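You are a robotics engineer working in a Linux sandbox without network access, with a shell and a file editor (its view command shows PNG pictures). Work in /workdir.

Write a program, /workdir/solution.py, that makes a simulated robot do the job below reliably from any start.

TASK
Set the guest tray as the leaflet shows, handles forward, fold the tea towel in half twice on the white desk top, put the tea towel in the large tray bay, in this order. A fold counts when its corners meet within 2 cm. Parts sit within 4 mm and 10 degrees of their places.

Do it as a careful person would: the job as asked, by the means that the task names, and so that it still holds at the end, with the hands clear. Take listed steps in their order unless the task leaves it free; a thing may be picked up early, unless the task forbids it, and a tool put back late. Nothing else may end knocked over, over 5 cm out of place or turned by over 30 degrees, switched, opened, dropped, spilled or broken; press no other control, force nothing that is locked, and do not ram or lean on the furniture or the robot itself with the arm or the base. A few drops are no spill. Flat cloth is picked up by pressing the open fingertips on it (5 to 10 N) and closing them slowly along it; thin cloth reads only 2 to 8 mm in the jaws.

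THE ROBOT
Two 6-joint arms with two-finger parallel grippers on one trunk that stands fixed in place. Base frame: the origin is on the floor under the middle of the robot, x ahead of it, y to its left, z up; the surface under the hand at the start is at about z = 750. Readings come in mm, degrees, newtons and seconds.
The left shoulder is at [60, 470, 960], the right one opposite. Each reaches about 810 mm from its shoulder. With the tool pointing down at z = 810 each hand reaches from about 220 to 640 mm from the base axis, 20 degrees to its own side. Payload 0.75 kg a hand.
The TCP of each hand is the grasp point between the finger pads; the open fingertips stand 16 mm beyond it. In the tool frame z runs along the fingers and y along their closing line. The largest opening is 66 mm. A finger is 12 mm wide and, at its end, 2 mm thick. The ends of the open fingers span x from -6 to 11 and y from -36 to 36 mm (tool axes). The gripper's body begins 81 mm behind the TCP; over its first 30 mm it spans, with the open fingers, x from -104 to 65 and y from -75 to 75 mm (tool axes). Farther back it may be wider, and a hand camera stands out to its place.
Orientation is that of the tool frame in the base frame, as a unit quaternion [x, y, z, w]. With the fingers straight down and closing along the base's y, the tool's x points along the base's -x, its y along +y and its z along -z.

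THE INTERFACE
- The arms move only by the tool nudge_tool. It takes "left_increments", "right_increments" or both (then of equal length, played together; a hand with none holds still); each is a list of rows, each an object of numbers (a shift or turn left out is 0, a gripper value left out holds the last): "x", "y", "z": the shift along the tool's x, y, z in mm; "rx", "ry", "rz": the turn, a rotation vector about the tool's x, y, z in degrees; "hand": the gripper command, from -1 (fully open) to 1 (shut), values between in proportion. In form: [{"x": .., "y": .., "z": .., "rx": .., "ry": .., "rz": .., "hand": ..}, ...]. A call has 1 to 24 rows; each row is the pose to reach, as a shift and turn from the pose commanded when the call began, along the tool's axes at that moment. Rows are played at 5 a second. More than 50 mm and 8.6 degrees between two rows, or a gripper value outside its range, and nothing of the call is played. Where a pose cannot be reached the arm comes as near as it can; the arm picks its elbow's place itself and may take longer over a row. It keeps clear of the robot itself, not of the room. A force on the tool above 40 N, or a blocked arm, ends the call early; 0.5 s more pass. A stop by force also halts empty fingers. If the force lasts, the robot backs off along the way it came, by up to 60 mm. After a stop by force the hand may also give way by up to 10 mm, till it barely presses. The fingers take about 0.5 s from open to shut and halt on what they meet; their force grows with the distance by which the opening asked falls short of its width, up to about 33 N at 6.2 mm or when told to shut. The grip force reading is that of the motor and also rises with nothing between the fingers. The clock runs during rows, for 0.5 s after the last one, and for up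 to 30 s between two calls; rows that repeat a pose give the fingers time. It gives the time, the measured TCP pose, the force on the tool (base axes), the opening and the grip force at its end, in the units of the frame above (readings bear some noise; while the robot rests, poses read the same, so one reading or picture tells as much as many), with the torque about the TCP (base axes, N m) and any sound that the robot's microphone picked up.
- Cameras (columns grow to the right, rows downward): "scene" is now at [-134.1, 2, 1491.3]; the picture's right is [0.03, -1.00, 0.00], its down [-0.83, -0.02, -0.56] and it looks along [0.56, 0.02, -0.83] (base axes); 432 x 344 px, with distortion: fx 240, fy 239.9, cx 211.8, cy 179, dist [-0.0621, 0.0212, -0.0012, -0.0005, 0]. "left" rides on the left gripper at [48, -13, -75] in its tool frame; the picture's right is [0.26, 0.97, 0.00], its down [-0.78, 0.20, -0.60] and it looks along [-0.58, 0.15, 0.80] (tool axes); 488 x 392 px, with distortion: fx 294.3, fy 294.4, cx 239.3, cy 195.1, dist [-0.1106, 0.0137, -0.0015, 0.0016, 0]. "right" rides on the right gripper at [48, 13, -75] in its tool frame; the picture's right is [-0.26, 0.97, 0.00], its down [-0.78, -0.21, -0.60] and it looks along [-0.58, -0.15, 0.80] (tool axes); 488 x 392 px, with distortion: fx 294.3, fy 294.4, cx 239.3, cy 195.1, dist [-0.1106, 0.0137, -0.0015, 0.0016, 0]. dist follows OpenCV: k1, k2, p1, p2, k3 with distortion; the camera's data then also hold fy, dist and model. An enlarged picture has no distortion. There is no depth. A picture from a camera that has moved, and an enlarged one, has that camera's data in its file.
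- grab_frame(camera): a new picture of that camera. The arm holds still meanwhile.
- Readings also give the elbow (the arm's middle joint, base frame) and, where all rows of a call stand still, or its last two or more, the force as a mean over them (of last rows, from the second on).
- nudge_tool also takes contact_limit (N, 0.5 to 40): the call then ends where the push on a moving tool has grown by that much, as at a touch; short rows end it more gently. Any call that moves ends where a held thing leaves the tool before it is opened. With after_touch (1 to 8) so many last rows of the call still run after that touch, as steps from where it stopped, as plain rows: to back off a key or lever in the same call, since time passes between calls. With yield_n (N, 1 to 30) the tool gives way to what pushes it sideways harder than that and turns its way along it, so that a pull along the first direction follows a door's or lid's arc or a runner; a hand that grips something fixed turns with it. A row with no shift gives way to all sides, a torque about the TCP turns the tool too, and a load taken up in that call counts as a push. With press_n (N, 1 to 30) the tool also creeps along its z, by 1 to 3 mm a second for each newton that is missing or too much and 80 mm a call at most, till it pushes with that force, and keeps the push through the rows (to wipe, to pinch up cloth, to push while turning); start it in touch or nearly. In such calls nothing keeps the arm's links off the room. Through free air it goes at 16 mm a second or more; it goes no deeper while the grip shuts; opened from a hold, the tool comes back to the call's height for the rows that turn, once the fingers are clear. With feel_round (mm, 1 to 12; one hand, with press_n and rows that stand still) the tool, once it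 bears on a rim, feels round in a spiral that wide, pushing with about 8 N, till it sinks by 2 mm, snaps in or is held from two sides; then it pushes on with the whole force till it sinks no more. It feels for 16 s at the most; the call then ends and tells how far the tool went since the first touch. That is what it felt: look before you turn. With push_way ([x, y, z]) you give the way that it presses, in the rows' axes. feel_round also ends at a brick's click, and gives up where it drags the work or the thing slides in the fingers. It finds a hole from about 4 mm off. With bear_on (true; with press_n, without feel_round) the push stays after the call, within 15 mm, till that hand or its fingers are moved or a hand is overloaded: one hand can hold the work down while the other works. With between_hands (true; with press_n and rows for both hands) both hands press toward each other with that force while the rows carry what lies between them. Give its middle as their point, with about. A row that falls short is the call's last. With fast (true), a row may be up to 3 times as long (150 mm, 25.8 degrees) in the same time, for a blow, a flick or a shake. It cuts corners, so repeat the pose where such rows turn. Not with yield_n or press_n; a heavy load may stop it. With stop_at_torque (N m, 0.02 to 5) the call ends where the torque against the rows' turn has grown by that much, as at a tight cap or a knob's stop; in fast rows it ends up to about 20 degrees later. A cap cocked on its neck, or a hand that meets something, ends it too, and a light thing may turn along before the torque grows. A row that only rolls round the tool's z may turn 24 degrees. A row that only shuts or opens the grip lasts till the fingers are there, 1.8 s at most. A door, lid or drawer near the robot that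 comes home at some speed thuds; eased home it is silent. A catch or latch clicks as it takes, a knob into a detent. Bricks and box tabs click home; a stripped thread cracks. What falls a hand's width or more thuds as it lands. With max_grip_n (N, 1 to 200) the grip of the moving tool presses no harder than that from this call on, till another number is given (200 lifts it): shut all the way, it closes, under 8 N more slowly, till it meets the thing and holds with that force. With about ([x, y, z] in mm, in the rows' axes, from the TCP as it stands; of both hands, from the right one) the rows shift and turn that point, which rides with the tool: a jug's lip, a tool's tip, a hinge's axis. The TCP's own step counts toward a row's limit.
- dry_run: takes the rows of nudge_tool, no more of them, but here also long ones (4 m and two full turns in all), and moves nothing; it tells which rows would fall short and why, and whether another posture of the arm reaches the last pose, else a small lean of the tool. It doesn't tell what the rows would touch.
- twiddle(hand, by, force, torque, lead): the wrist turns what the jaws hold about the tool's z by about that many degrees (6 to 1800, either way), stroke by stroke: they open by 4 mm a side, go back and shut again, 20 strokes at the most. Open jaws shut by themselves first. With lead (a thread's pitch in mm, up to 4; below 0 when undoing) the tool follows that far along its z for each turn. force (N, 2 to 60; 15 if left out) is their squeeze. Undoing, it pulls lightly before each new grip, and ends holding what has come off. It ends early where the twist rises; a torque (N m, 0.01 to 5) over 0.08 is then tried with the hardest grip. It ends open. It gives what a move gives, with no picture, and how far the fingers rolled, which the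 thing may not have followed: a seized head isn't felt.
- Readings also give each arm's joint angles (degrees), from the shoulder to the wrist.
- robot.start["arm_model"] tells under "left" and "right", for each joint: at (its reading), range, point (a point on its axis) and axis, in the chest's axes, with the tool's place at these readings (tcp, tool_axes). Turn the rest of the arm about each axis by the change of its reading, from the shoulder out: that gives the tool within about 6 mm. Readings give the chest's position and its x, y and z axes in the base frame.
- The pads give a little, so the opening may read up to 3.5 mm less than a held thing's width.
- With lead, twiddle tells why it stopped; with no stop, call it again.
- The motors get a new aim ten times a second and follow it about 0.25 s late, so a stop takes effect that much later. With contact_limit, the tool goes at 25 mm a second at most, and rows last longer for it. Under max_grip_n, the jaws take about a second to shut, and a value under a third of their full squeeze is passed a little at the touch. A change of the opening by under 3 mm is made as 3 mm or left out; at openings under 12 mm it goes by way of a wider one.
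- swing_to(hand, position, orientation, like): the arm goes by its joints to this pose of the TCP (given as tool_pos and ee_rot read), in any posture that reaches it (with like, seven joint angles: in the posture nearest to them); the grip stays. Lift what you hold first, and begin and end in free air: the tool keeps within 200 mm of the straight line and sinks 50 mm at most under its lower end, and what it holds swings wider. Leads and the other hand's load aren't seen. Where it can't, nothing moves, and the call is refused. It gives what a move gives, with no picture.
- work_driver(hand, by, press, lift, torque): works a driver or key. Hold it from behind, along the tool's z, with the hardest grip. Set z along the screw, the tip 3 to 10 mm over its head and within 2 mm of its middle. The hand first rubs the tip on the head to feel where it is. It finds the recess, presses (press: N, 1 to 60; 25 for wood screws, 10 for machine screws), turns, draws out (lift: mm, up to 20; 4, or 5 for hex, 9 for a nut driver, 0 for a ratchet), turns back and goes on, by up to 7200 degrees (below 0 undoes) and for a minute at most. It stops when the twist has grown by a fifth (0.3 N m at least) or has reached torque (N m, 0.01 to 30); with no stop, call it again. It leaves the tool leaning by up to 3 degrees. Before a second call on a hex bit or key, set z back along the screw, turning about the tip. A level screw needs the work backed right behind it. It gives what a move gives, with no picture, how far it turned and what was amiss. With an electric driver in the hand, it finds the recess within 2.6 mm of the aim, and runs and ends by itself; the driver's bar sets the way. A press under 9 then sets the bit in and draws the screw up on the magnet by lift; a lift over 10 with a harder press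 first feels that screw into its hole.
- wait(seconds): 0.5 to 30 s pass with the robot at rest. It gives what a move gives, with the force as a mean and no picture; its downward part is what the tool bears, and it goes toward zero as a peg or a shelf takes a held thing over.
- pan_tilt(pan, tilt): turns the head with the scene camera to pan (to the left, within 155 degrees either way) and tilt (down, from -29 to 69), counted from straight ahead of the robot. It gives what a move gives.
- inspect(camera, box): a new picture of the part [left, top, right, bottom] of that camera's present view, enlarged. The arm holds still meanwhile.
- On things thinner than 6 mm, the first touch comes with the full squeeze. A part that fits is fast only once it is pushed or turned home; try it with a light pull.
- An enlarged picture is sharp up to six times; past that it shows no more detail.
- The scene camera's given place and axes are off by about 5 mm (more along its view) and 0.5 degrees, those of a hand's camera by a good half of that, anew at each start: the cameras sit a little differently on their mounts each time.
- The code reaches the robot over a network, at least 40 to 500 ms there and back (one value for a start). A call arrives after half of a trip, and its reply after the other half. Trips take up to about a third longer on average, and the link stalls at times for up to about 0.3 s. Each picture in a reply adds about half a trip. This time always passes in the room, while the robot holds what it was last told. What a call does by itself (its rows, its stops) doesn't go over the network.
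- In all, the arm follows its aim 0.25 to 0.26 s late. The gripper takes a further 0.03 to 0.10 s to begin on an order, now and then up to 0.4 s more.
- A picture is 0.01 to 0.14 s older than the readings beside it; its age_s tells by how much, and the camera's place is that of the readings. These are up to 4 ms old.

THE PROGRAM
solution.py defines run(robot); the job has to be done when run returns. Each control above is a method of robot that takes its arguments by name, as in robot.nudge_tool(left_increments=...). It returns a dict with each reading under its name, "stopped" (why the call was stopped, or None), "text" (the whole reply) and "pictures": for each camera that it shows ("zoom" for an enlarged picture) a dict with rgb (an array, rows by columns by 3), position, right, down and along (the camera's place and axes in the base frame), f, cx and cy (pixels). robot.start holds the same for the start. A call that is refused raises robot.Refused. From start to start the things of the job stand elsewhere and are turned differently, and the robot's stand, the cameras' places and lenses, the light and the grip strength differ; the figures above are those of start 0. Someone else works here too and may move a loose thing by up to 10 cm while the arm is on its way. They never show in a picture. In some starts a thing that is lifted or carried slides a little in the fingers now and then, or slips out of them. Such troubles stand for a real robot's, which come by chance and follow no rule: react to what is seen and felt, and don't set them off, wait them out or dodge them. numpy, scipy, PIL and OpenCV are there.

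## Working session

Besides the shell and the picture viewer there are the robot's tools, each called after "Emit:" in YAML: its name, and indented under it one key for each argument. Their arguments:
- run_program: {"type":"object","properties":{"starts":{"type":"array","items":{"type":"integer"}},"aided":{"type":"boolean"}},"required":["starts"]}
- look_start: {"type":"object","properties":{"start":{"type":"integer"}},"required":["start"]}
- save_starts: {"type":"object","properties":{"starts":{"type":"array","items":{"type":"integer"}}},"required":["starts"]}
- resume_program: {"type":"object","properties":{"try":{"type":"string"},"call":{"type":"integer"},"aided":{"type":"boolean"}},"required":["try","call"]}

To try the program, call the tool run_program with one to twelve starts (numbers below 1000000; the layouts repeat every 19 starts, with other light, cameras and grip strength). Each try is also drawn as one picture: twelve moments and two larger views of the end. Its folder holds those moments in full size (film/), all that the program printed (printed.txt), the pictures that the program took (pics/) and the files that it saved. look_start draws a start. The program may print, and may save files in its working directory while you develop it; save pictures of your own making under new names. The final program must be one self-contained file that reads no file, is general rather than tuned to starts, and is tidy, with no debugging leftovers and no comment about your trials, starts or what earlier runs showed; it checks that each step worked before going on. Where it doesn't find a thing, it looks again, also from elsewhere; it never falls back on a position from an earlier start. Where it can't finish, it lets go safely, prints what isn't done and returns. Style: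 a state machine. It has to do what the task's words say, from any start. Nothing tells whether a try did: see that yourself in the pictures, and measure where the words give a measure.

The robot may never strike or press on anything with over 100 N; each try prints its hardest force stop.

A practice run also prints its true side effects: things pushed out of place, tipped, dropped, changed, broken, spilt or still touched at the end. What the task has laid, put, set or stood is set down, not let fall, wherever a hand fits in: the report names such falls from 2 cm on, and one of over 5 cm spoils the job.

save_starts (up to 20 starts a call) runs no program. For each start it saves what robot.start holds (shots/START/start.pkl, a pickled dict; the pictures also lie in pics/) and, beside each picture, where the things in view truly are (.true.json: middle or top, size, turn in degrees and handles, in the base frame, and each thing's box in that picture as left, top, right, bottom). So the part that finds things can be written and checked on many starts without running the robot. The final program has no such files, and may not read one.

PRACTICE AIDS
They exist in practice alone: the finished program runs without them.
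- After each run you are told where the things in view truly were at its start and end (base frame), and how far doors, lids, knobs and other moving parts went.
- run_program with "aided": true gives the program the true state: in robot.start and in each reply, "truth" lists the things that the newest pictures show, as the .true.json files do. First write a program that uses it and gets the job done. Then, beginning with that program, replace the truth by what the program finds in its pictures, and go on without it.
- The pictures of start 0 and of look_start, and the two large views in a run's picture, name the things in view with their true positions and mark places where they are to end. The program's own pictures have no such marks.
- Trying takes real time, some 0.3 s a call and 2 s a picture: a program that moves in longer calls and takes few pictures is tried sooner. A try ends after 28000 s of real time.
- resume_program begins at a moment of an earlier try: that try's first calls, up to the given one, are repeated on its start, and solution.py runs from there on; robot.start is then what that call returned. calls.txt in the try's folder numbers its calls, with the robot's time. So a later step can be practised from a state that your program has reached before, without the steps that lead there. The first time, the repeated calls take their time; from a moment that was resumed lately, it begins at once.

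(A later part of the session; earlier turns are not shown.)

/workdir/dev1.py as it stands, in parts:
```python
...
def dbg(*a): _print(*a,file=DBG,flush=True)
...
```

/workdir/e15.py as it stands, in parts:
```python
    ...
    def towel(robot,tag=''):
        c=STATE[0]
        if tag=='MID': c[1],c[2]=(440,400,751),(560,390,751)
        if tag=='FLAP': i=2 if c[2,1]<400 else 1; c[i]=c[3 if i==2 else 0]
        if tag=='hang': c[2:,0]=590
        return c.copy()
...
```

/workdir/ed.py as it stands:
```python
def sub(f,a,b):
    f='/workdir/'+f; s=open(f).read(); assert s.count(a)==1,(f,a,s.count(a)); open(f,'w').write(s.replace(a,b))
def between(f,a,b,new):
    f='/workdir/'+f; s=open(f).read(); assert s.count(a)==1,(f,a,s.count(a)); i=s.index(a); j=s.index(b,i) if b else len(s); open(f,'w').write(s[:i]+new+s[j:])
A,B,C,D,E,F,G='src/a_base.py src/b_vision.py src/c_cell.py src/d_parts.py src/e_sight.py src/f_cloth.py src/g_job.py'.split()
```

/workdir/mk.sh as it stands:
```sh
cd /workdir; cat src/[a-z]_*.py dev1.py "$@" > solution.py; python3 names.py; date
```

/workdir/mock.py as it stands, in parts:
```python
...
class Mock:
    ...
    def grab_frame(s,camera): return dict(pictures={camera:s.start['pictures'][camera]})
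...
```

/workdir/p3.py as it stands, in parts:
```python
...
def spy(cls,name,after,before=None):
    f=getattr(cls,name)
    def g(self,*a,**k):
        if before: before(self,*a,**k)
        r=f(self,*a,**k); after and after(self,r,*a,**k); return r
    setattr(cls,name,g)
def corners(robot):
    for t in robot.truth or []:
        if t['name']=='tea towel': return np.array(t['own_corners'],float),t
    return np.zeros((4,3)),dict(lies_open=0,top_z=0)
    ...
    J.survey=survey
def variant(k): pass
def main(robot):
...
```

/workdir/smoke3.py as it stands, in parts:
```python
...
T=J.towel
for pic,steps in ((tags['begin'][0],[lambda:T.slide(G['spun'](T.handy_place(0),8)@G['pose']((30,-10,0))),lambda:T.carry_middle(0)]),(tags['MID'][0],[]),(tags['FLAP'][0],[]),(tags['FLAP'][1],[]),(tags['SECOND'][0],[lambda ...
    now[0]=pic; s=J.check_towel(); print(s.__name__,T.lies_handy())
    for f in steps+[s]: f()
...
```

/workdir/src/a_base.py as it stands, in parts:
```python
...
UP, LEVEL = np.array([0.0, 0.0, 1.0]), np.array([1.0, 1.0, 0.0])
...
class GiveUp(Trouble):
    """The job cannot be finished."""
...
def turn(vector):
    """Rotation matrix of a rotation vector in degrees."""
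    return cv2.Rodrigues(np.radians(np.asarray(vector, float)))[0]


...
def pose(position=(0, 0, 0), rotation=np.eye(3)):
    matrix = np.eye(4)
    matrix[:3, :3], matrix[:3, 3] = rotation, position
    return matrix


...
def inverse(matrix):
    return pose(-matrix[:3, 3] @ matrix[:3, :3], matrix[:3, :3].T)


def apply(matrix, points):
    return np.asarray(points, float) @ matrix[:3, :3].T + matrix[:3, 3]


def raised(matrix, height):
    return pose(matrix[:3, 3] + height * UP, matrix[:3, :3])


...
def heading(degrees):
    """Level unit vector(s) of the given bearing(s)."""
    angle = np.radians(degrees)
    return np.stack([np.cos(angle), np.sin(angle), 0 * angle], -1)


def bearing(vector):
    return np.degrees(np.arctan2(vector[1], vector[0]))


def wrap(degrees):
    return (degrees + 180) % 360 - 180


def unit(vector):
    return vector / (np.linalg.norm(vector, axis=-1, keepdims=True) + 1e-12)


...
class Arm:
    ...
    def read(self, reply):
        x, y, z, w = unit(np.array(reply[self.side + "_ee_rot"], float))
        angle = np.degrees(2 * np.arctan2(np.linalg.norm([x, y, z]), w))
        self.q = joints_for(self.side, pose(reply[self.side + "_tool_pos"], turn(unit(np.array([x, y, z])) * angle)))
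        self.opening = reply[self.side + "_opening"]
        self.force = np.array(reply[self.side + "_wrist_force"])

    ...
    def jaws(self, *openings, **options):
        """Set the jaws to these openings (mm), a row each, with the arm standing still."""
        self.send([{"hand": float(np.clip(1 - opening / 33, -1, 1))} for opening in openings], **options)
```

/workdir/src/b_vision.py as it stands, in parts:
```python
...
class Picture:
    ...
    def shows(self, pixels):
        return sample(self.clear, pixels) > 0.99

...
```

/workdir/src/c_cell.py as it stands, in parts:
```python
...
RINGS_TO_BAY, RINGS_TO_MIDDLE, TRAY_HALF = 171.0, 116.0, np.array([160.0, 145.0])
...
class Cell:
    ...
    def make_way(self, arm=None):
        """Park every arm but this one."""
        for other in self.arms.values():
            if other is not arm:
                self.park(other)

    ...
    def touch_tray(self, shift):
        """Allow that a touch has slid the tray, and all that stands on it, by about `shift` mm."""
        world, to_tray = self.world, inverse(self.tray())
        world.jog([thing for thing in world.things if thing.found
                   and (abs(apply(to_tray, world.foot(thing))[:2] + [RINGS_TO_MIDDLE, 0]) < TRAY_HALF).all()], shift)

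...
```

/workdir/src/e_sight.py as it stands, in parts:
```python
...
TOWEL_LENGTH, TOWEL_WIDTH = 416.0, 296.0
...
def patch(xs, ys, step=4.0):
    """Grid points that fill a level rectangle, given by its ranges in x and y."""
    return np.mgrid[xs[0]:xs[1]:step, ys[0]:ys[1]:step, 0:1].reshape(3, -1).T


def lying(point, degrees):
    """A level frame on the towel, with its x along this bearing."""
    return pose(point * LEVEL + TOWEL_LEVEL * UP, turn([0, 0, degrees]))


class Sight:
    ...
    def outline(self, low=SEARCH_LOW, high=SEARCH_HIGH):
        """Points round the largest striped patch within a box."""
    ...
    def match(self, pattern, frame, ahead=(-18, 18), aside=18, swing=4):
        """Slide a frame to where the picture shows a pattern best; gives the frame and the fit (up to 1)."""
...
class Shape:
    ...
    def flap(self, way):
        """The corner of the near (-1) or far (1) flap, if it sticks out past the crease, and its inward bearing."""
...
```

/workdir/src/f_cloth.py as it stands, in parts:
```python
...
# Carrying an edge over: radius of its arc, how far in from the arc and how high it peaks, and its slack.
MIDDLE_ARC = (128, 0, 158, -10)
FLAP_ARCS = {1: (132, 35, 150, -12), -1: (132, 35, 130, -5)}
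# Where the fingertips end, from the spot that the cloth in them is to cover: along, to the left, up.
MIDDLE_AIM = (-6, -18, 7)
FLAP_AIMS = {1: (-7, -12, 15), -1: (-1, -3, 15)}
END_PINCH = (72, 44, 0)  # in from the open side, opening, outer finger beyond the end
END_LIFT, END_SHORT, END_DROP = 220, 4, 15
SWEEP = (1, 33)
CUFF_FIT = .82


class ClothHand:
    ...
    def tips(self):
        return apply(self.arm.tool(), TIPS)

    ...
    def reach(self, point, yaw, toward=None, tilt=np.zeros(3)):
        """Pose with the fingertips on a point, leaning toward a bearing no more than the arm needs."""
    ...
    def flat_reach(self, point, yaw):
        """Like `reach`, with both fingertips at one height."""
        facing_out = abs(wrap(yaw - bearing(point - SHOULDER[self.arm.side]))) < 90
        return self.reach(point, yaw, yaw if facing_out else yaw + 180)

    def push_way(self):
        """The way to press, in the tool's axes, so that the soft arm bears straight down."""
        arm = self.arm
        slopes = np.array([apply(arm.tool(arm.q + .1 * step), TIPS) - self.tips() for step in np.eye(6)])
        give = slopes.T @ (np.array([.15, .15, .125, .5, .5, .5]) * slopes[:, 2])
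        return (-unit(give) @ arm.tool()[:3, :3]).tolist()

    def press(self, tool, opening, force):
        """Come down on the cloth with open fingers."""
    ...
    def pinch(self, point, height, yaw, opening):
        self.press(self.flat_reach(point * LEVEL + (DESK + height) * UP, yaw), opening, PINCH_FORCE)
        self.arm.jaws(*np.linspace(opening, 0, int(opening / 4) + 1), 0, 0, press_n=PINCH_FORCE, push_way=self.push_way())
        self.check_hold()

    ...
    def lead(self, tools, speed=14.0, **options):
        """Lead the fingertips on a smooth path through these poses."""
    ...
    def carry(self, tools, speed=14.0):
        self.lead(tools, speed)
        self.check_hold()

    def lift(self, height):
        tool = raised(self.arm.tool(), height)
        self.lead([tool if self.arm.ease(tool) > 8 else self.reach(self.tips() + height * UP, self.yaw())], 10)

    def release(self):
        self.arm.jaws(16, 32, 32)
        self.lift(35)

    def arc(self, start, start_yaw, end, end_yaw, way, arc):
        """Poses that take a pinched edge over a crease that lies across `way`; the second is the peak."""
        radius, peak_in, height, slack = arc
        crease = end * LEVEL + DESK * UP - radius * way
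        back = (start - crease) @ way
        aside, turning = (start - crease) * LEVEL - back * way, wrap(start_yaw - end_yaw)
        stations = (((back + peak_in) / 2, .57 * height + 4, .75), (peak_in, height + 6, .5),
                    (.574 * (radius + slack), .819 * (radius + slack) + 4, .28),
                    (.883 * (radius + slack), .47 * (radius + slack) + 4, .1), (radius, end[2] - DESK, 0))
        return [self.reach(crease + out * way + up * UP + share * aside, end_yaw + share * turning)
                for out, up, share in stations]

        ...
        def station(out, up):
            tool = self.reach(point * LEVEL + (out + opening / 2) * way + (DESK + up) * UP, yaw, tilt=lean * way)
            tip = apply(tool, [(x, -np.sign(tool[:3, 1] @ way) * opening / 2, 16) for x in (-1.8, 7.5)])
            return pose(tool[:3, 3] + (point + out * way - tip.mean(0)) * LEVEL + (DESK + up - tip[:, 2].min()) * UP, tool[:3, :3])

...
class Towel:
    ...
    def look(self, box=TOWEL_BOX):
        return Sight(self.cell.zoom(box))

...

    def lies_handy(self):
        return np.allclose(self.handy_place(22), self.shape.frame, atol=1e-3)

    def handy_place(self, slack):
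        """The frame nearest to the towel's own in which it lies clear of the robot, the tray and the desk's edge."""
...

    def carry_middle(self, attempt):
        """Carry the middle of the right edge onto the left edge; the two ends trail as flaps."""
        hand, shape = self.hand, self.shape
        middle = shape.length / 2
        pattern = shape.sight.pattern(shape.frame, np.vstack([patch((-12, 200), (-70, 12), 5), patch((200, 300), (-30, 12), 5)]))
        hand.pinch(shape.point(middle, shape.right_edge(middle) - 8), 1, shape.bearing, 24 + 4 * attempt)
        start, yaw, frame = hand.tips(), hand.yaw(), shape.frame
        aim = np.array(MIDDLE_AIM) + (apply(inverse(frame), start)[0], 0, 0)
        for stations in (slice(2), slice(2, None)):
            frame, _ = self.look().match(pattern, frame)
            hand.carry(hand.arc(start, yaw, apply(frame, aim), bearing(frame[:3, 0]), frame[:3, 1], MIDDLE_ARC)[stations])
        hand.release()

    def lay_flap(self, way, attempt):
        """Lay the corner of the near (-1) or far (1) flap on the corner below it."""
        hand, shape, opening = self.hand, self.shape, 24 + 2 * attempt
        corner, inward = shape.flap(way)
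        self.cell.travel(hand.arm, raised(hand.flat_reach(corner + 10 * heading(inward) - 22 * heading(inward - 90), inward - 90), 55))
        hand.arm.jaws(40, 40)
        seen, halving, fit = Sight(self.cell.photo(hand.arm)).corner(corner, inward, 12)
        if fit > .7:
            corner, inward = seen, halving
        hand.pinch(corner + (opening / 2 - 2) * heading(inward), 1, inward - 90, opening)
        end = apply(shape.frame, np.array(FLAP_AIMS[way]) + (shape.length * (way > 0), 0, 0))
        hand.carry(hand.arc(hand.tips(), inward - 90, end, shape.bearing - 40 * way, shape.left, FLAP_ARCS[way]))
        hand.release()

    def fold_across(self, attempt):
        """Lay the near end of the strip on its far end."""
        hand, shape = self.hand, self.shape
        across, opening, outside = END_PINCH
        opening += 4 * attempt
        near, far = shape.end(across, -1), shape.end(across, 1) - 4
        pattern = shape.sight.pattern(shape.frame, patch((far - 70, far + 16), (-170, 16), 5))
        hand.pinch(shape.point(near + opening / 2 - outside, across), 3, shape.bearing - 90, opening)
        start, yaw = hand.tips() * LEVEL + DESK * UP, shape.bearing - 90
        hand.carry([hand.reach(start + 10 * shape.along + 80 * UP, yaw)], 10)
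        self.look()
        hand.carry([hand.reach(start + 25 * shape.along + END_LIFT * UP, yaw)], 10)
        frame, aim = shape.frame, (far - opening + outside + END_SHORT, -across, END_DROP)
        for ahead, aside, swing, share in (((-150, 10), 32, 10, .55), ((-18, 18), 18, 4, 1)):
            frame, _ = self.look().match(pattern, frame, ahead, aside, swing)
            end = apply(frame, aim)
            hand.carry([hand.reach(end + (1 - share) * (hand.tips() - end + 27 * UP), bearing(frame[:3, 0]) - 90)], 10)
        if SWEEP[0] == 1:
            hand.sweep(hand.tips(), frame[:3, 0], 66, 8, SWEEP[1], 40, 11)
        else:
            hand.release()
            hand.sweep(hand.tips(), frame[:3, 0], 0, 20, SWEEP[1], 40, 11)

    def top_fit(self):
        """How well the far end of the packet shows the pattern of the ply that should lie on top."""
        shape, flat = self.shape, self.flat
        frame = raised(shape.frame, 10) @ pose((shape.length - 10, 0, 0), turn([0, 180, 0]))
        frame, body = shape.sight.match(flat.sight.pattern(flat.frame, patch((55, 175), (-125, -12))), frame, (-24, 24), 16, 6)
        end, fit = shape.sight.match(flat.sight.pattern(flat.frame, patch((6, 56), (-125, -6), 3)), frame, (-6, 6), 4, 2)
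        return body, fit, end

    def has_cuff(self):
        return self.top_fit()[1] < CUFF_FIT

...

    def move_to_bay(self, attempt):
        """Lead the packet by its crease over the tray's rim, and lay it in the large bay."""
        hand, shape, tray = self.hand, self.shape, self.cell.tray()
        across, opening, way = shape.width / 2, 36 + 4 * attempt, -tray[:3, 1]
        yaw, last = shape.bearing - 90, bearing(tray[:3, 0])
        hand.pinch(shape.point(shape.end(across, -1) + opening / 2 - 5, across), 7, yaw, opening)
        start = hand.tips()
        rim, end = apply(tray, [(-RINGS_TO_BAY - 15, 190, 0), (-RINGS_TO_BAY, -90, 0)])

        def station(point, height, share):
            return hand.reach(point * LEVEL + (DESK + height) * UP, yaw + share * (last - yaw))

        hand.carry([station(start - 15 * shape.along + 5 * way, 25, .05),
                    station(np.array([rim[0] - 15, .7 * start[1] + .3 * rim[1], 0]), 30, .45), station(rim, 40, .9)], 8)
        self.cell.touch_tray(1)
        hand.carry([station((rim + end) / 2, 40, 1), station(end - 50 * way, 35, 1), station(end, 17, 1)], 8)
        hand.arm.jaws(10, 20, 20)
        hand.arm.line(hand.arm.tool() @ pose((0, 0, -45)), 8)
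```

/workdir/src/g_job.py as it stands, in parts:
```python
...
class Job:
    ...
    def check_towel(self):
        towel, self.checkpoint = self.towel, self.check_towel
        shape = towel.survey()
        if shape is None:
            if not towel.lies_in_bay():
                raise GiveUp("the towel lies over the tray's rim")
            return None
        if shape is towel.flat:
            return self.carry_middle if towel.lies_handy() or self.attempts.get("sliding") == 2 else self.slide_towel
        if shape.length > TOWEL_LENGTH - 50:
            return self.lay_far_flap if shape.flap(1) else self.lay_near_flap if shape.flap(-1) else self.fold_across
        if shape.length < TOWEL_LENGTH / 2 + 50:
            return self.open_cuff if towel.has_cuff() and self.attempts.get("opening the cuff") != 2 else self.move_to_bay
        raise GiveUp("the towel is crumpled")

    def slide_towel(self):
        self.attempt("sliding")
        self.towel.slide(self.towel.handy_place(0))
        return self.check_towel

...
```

```bash
cd /workdir && python3 - <<'EOF'
from ed import *
sub(F,'''MIDDLE_ARC = (128, 0, 158, -10)
FLAP_ARCS = {1: (132, 35, 150, -12), -1: (132, 35, 130, -5)}''','''MIDDLE_ARC = (128, 0, 158, -10)
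MIDDLE_SHIFT = 0
FLAP_ARCS = {1: (132, 35, 150, -12), -1: (132, 35, 150, -12)}
FLAP_GRIPS = {1: (0, 0, 0), -1: (0, 0, 0)}''')
sub(F,'MIDDLE_AIM = (-6, -18, 7)','MIDDLE_AIM = (-6, -16, 9)')
sub(F,'{1: (-7, -12, 15), -1: (-1, -3, 15)}','{1: (-9, -12, 17), -1: (5, -9, 17)}')
sub(F,'CUFF_FIT = .82','CUFF_FIT = .82\nTOP_AIM = (-3, -8)\nBAY = (0, 36)')
sub(F,'''    def arc(self, start, start_yaw, end, end_yaw, way, arc):''','''    def arc(self, start, start_yaw, end, end_yaw, way, arc, tilt=np.zeros(3)):''')
sub(F,'''end_yaw + share * turning)
''','''end_yaw + share * turning, tilt=max(1 - 2 * share, 0) * tilt)
''')
between(F,'    def lies_handy(self):','    def carry_middle','''    def wanted_shift(self):
        """How far the flat towel should be drawn forward and to the left, to lie clear of the robot and the tray."""
        tray_side = self.cell.tray()[1, 3] + TRAY_HALF[1]
        ahead = max(290 - self.shape.frame[0, 3], 0)
        return np.array([ahead, np.clip(tray_side + 30 - self.outline[:, 1].min(), 0, .6 * ahead), 0])

    def slide(self):
        """Draw the flat towel forward by its far end, under the open fingertips."""
        hand, shape, shift = self.hand, self.shape, self.wanted_shift()
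        start = shape.point(shape.length - 35, shape.width / 2 - .5 * wrap(bearing(shift) - shape.bearing))
        hand.press(hand.flat_reach(start - 2 * UP, shape.bearing), 66, 3)
        hand.lead([hand.flat_reach(hand.tips() + shift, shape.bearing)], 6, press_n=3, push_way=hand.push_way())
        hand.lift(35)

''')
sub(F,'middle = shape.length / 2\n','middle = shape.length / 2 + MIDDLE_SHIFT\n')
between(F,'        hand.pinch(corner + (opening / 2 - 2)','    def fold_across','''        skew, lean, slow = FLAP_GRIPS[way]
        closing, outward = inward + skew * way, shape.bearing + 90 - way * (42 + skew)
        point = corner + (opening / 2 - 2) * heading(closing) + 9 * abs(skew) / 45 * heading(closing - 2 * skew * way)
        hand.pinch(point, 1, closing - 90, opening)
        end = apply(shape.frame, np.array(FLAP_AIMS[way]) + (shape.length * (way > 0), 0, 0))
        stations = hand.arc(hand.tips(), closing - 90, end, outward - 90, shape.left, FLAP_ARCS[way], lean * heading(outward))
        hand.carry(stations[:2])
        self.look()
        hand.carry(stations[2:])
        self.look()
        if slow:
            hand.arm.jaws(*[8] * 6, *[14] * 5, *[20] * 5)
        hand.release()

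''')
between(F,'        self.look()\n        hand.carry([hand.reach(start + 25','        if SWEEP[0] == 1','''        hand.carry([hand.reach(start + 25 * shape.along + END_LIFT * UP, yaw)], 10)
        frame, aim = shape.frame, np.array([far - opening + outside + END_SHORT, -across, END_DROP])
        for ahead, aside, swing, share in (((-150, 10), 32, 10, .55), ((-18, 18), 18, 4, 1)):
            above = hand.tips()
            frame, _ = self.look().match(pattern, frame, ahead, aside, swing)
            end, yaw = apply(frame, aim), bearing(frame[:3, 0]) - 90
            hand.carry([hand.reach(end + (1 - share) * (above - end + 27 * UP), yaw)], 10)
        for _ in range(2):
            miss = self.top_miss(frame @ pose((far, 0, 0)))
            if np.linalg.norm(miss) < 6:
                break
            end = hand.tips() * LEVEL + end[2] * UP - miss
            hand.carry([hand.reach((above + end) / 2 + 10 * UP, yaw), hand.reach(above - miss, yaw)], 10)
            frame, _ = self.look().match(pattern, moved := frame)
            end += apply(frame, aim) - apply(moved, aim)
            hand.carry([hand.reach(end, yaw)], 10)
        else:
            self.top_miss(frame @ pose((far, 0, 0)))
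''')
sub(F,'''    def top_fit(self):''','''    def top_miss(self, corner):
        """How far the corner of the ply on top lies from where it should, by the pattern that the ply shows."""
        flat, goal = self.flat, corner @ pose((*TOP_AIM, 10), turn([0, 180, 0]))
        seen, fit = self.look().match(flat.sight.pattern(flat.frame, patch((55, 175), (-125, -12))), goal, (-24, 28), 24, 8)
        return (seen - goal)[:3, 3] * (fit > .7)

    def top_fit(self):''')
between(F,'    def move_to_bay','        start = hand.tips()\n        rim','''    def turn_packet(self):
        """Turn the packet under the open fingertips, till its crease faces the large bay."""
        hand, shape, tray = self.hand, self.shape, self.cell.tray()
        middle = pose((shape.length / 2, -shape.width / 2, 0))
        start, end = shape.frame @ middle, lying(apply(tray, (-RINGS_TO_BAY, TRAY_HALF[1] + 150, 0)), bearing(tray[:3, 1]))
        pattern = shape.sight.pattern(raised(shape.frame, 8), patch((-10, shape.length + 10), (-shape.width - 10, 10), 6))
        yaw, turning = shape.bearing - 90, wrap(bearing(tray[:3, 1]) - shape.bearing)
        hand.press(hand.flat_reach(start[:3, 3] + 5 * UP, yaw), 66, 4)
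        start = hand.tips()
        hand.lead([hand.flat_reach(start + share * (end[:3, 3] - start) * LEVEL, yaw + share * turning) for share in (.33, .67, 1)],
                  6, press_n=4, push_way=hand.push_way())
        hand.lift(35)
        self.cell.make_way()
        return raised(self.look().match(pattern, raised(end @ inverse(middle), 8), (-24, 24), 24, 16)[0], -8)

    def move_to_bay(self, attempt):
        """Lead the packet by its crease over the tray's rim, and lay it in the large bay."""
        hand, shape, tray = self.hand, self.shape, self.cell.tray()
        frame = self.turn_packet() if BAY[0] else shape.frame
        across, opening, way = shape.width / 2, BAY[1] + 4 * attempt, -tray[:3, 1]
        yaw, last = bearing(frame[:3, 0]) - 90, bearing(tray[:3, 0])
        hand.pinch(apply(frame, (shape.end(across, -1) + opening / 2 - 5, -across, 0)), 7, yaw, opening)
''')
between(F,'        hand.carry([station(start - 15 * shape.along','        self.cell.touch_tray(1)','''        if BAY[0]:
            hand.carry([station(start + 20 * way, 32, .3), station(rim + 40 * way, 40, .9)], 8)
        else:
            hand.carry([station(start - 15 * shape.along + 5 * way, 25, .05),
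                        station(np.array([rim[0] - 15, .7 * start[1] + .3 * rim[1], 0]), 30, .45), station(rim, 40, .9)], 8)
''')
between(G,'        if shape is towel.flat:','        raise GiveUp("the towel is crumpled")','''        if shape is towel.flat:
            return self.slide_towel if towel.wanted_shift()[0] > 20 and "sliding" not in self.attempts else self.carry_middle
        if shape.length > TOWEL_LENGTH - 50 and shape.width < TOWEL_WIDTH - 50:
            return self.lay_far_flap if shape.flap(1) else self.lay_near_flap if shape.flap(-1) else self.fold_across
        if shape.length < TOWEL_LENGTH / 2 + 50 and shape.width < TOWEL_WIDTH / 2 + 50:
            return self.open_cuff if towel.has_cuff() and self.attempts.get("opening the cuff") != 2 else self.move_to_bay
''')
sub(G,'self.towel.slide(self.towel.handy_place(0))','self.towel.slide()')
sub('smoke3.py',"lambda:T.slide(G['spun'](T.handy_place(0),8)@G['pose']((30,-10,0)))","lambda:T.slide()")
sub('smoke3.py',",T.lies_handy())",")")
s=open('p3.py').read()
s=s.replace("def variant(k): pass","""spy(Towel,'top_miss',lambda s,r,c:dbg('  MISS',(inverse(c)[:3,:3]@r)[:2],'true',(inverse(c)[:3,:3]@np.subtract(*corners(s.cell.robot)[0][[0,3]]))[:2],'c3',apply(inverse(c),corners(s.cell.robot)[0][3])[:2]))
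def stage(H,*a,**k):
    if STAGE: 
        H.cell.robot.grab_frame(camera='scene'); c=corners(H.cell.robot)[0]; u=unit((c.mean(0)-H.tips())*LEVEL); dbg('  STAGE',STAGE[0],*['(%d,%d)'%(round(w@u),round(w@np.cross(UP,u))) for w in c[:3]-c[3]])
STAGE=[]
spy(ClothHand,'carry',stage); spy(ClothHand,'pinch',stage); spy(ClothHand,'press',stage); spy(Towel,'move_to_bay',lambda *a:STAGE.clear(),lambda *a:STAGE.append('B'))
def variant(k): pass""")
open('p3.py','w').write(s)
open('p4.py','w').write('''STARTS=[323,324,325,326,328,330,331,332,334,335,338,339]
def variant(n):
    global MIDDLE_SHIFT,END_PINCH,BAY
    k=STARTS.index(n); MIDDLE_SHIFT=(0,20,40)[k%3]; FLAP_ARCS[1]=(132,35,(150,130)[k//3%2],-12)
    FLAP_GRIPS[-1],FLAP_AIMS[-1]=[((0,0,1),(5,-9,6)),((0,30,1),(5,-9,15)),((-45,0,0),(8,-12,17)),((45,0,0),(11,-9,17))][k%4]
    END_PINCH=(72,(44,36)[k//2%2],0); BAY=[(0,36),(1,36),(0,52),(1,52)][k//3]
    dbg('VARIANT',MIDDLE_SHIFT,FLAP_ARCS[1][2],'N',*FLAP_GRIPS[-1],'X',END_PINCH[1],'B',*BAY)
''')
EOF
sh mk.sh p3.py p4.py && for n in 326 324; do OMP_NUM_THREADS=1 python3 smoke3.py runs/022_start207 $n 2>&1 | tail -8; done
```

```text
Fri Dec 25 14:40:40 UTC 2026
carry_middle
lay_far_flap
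lay_near_flap
fold_across
move_to_bay
ok 101 293.6999999999931
carry_middle
lay_far_flap
lay_near_flap
fold_across
move_to_bay
ok 94 276.99999999999386
```

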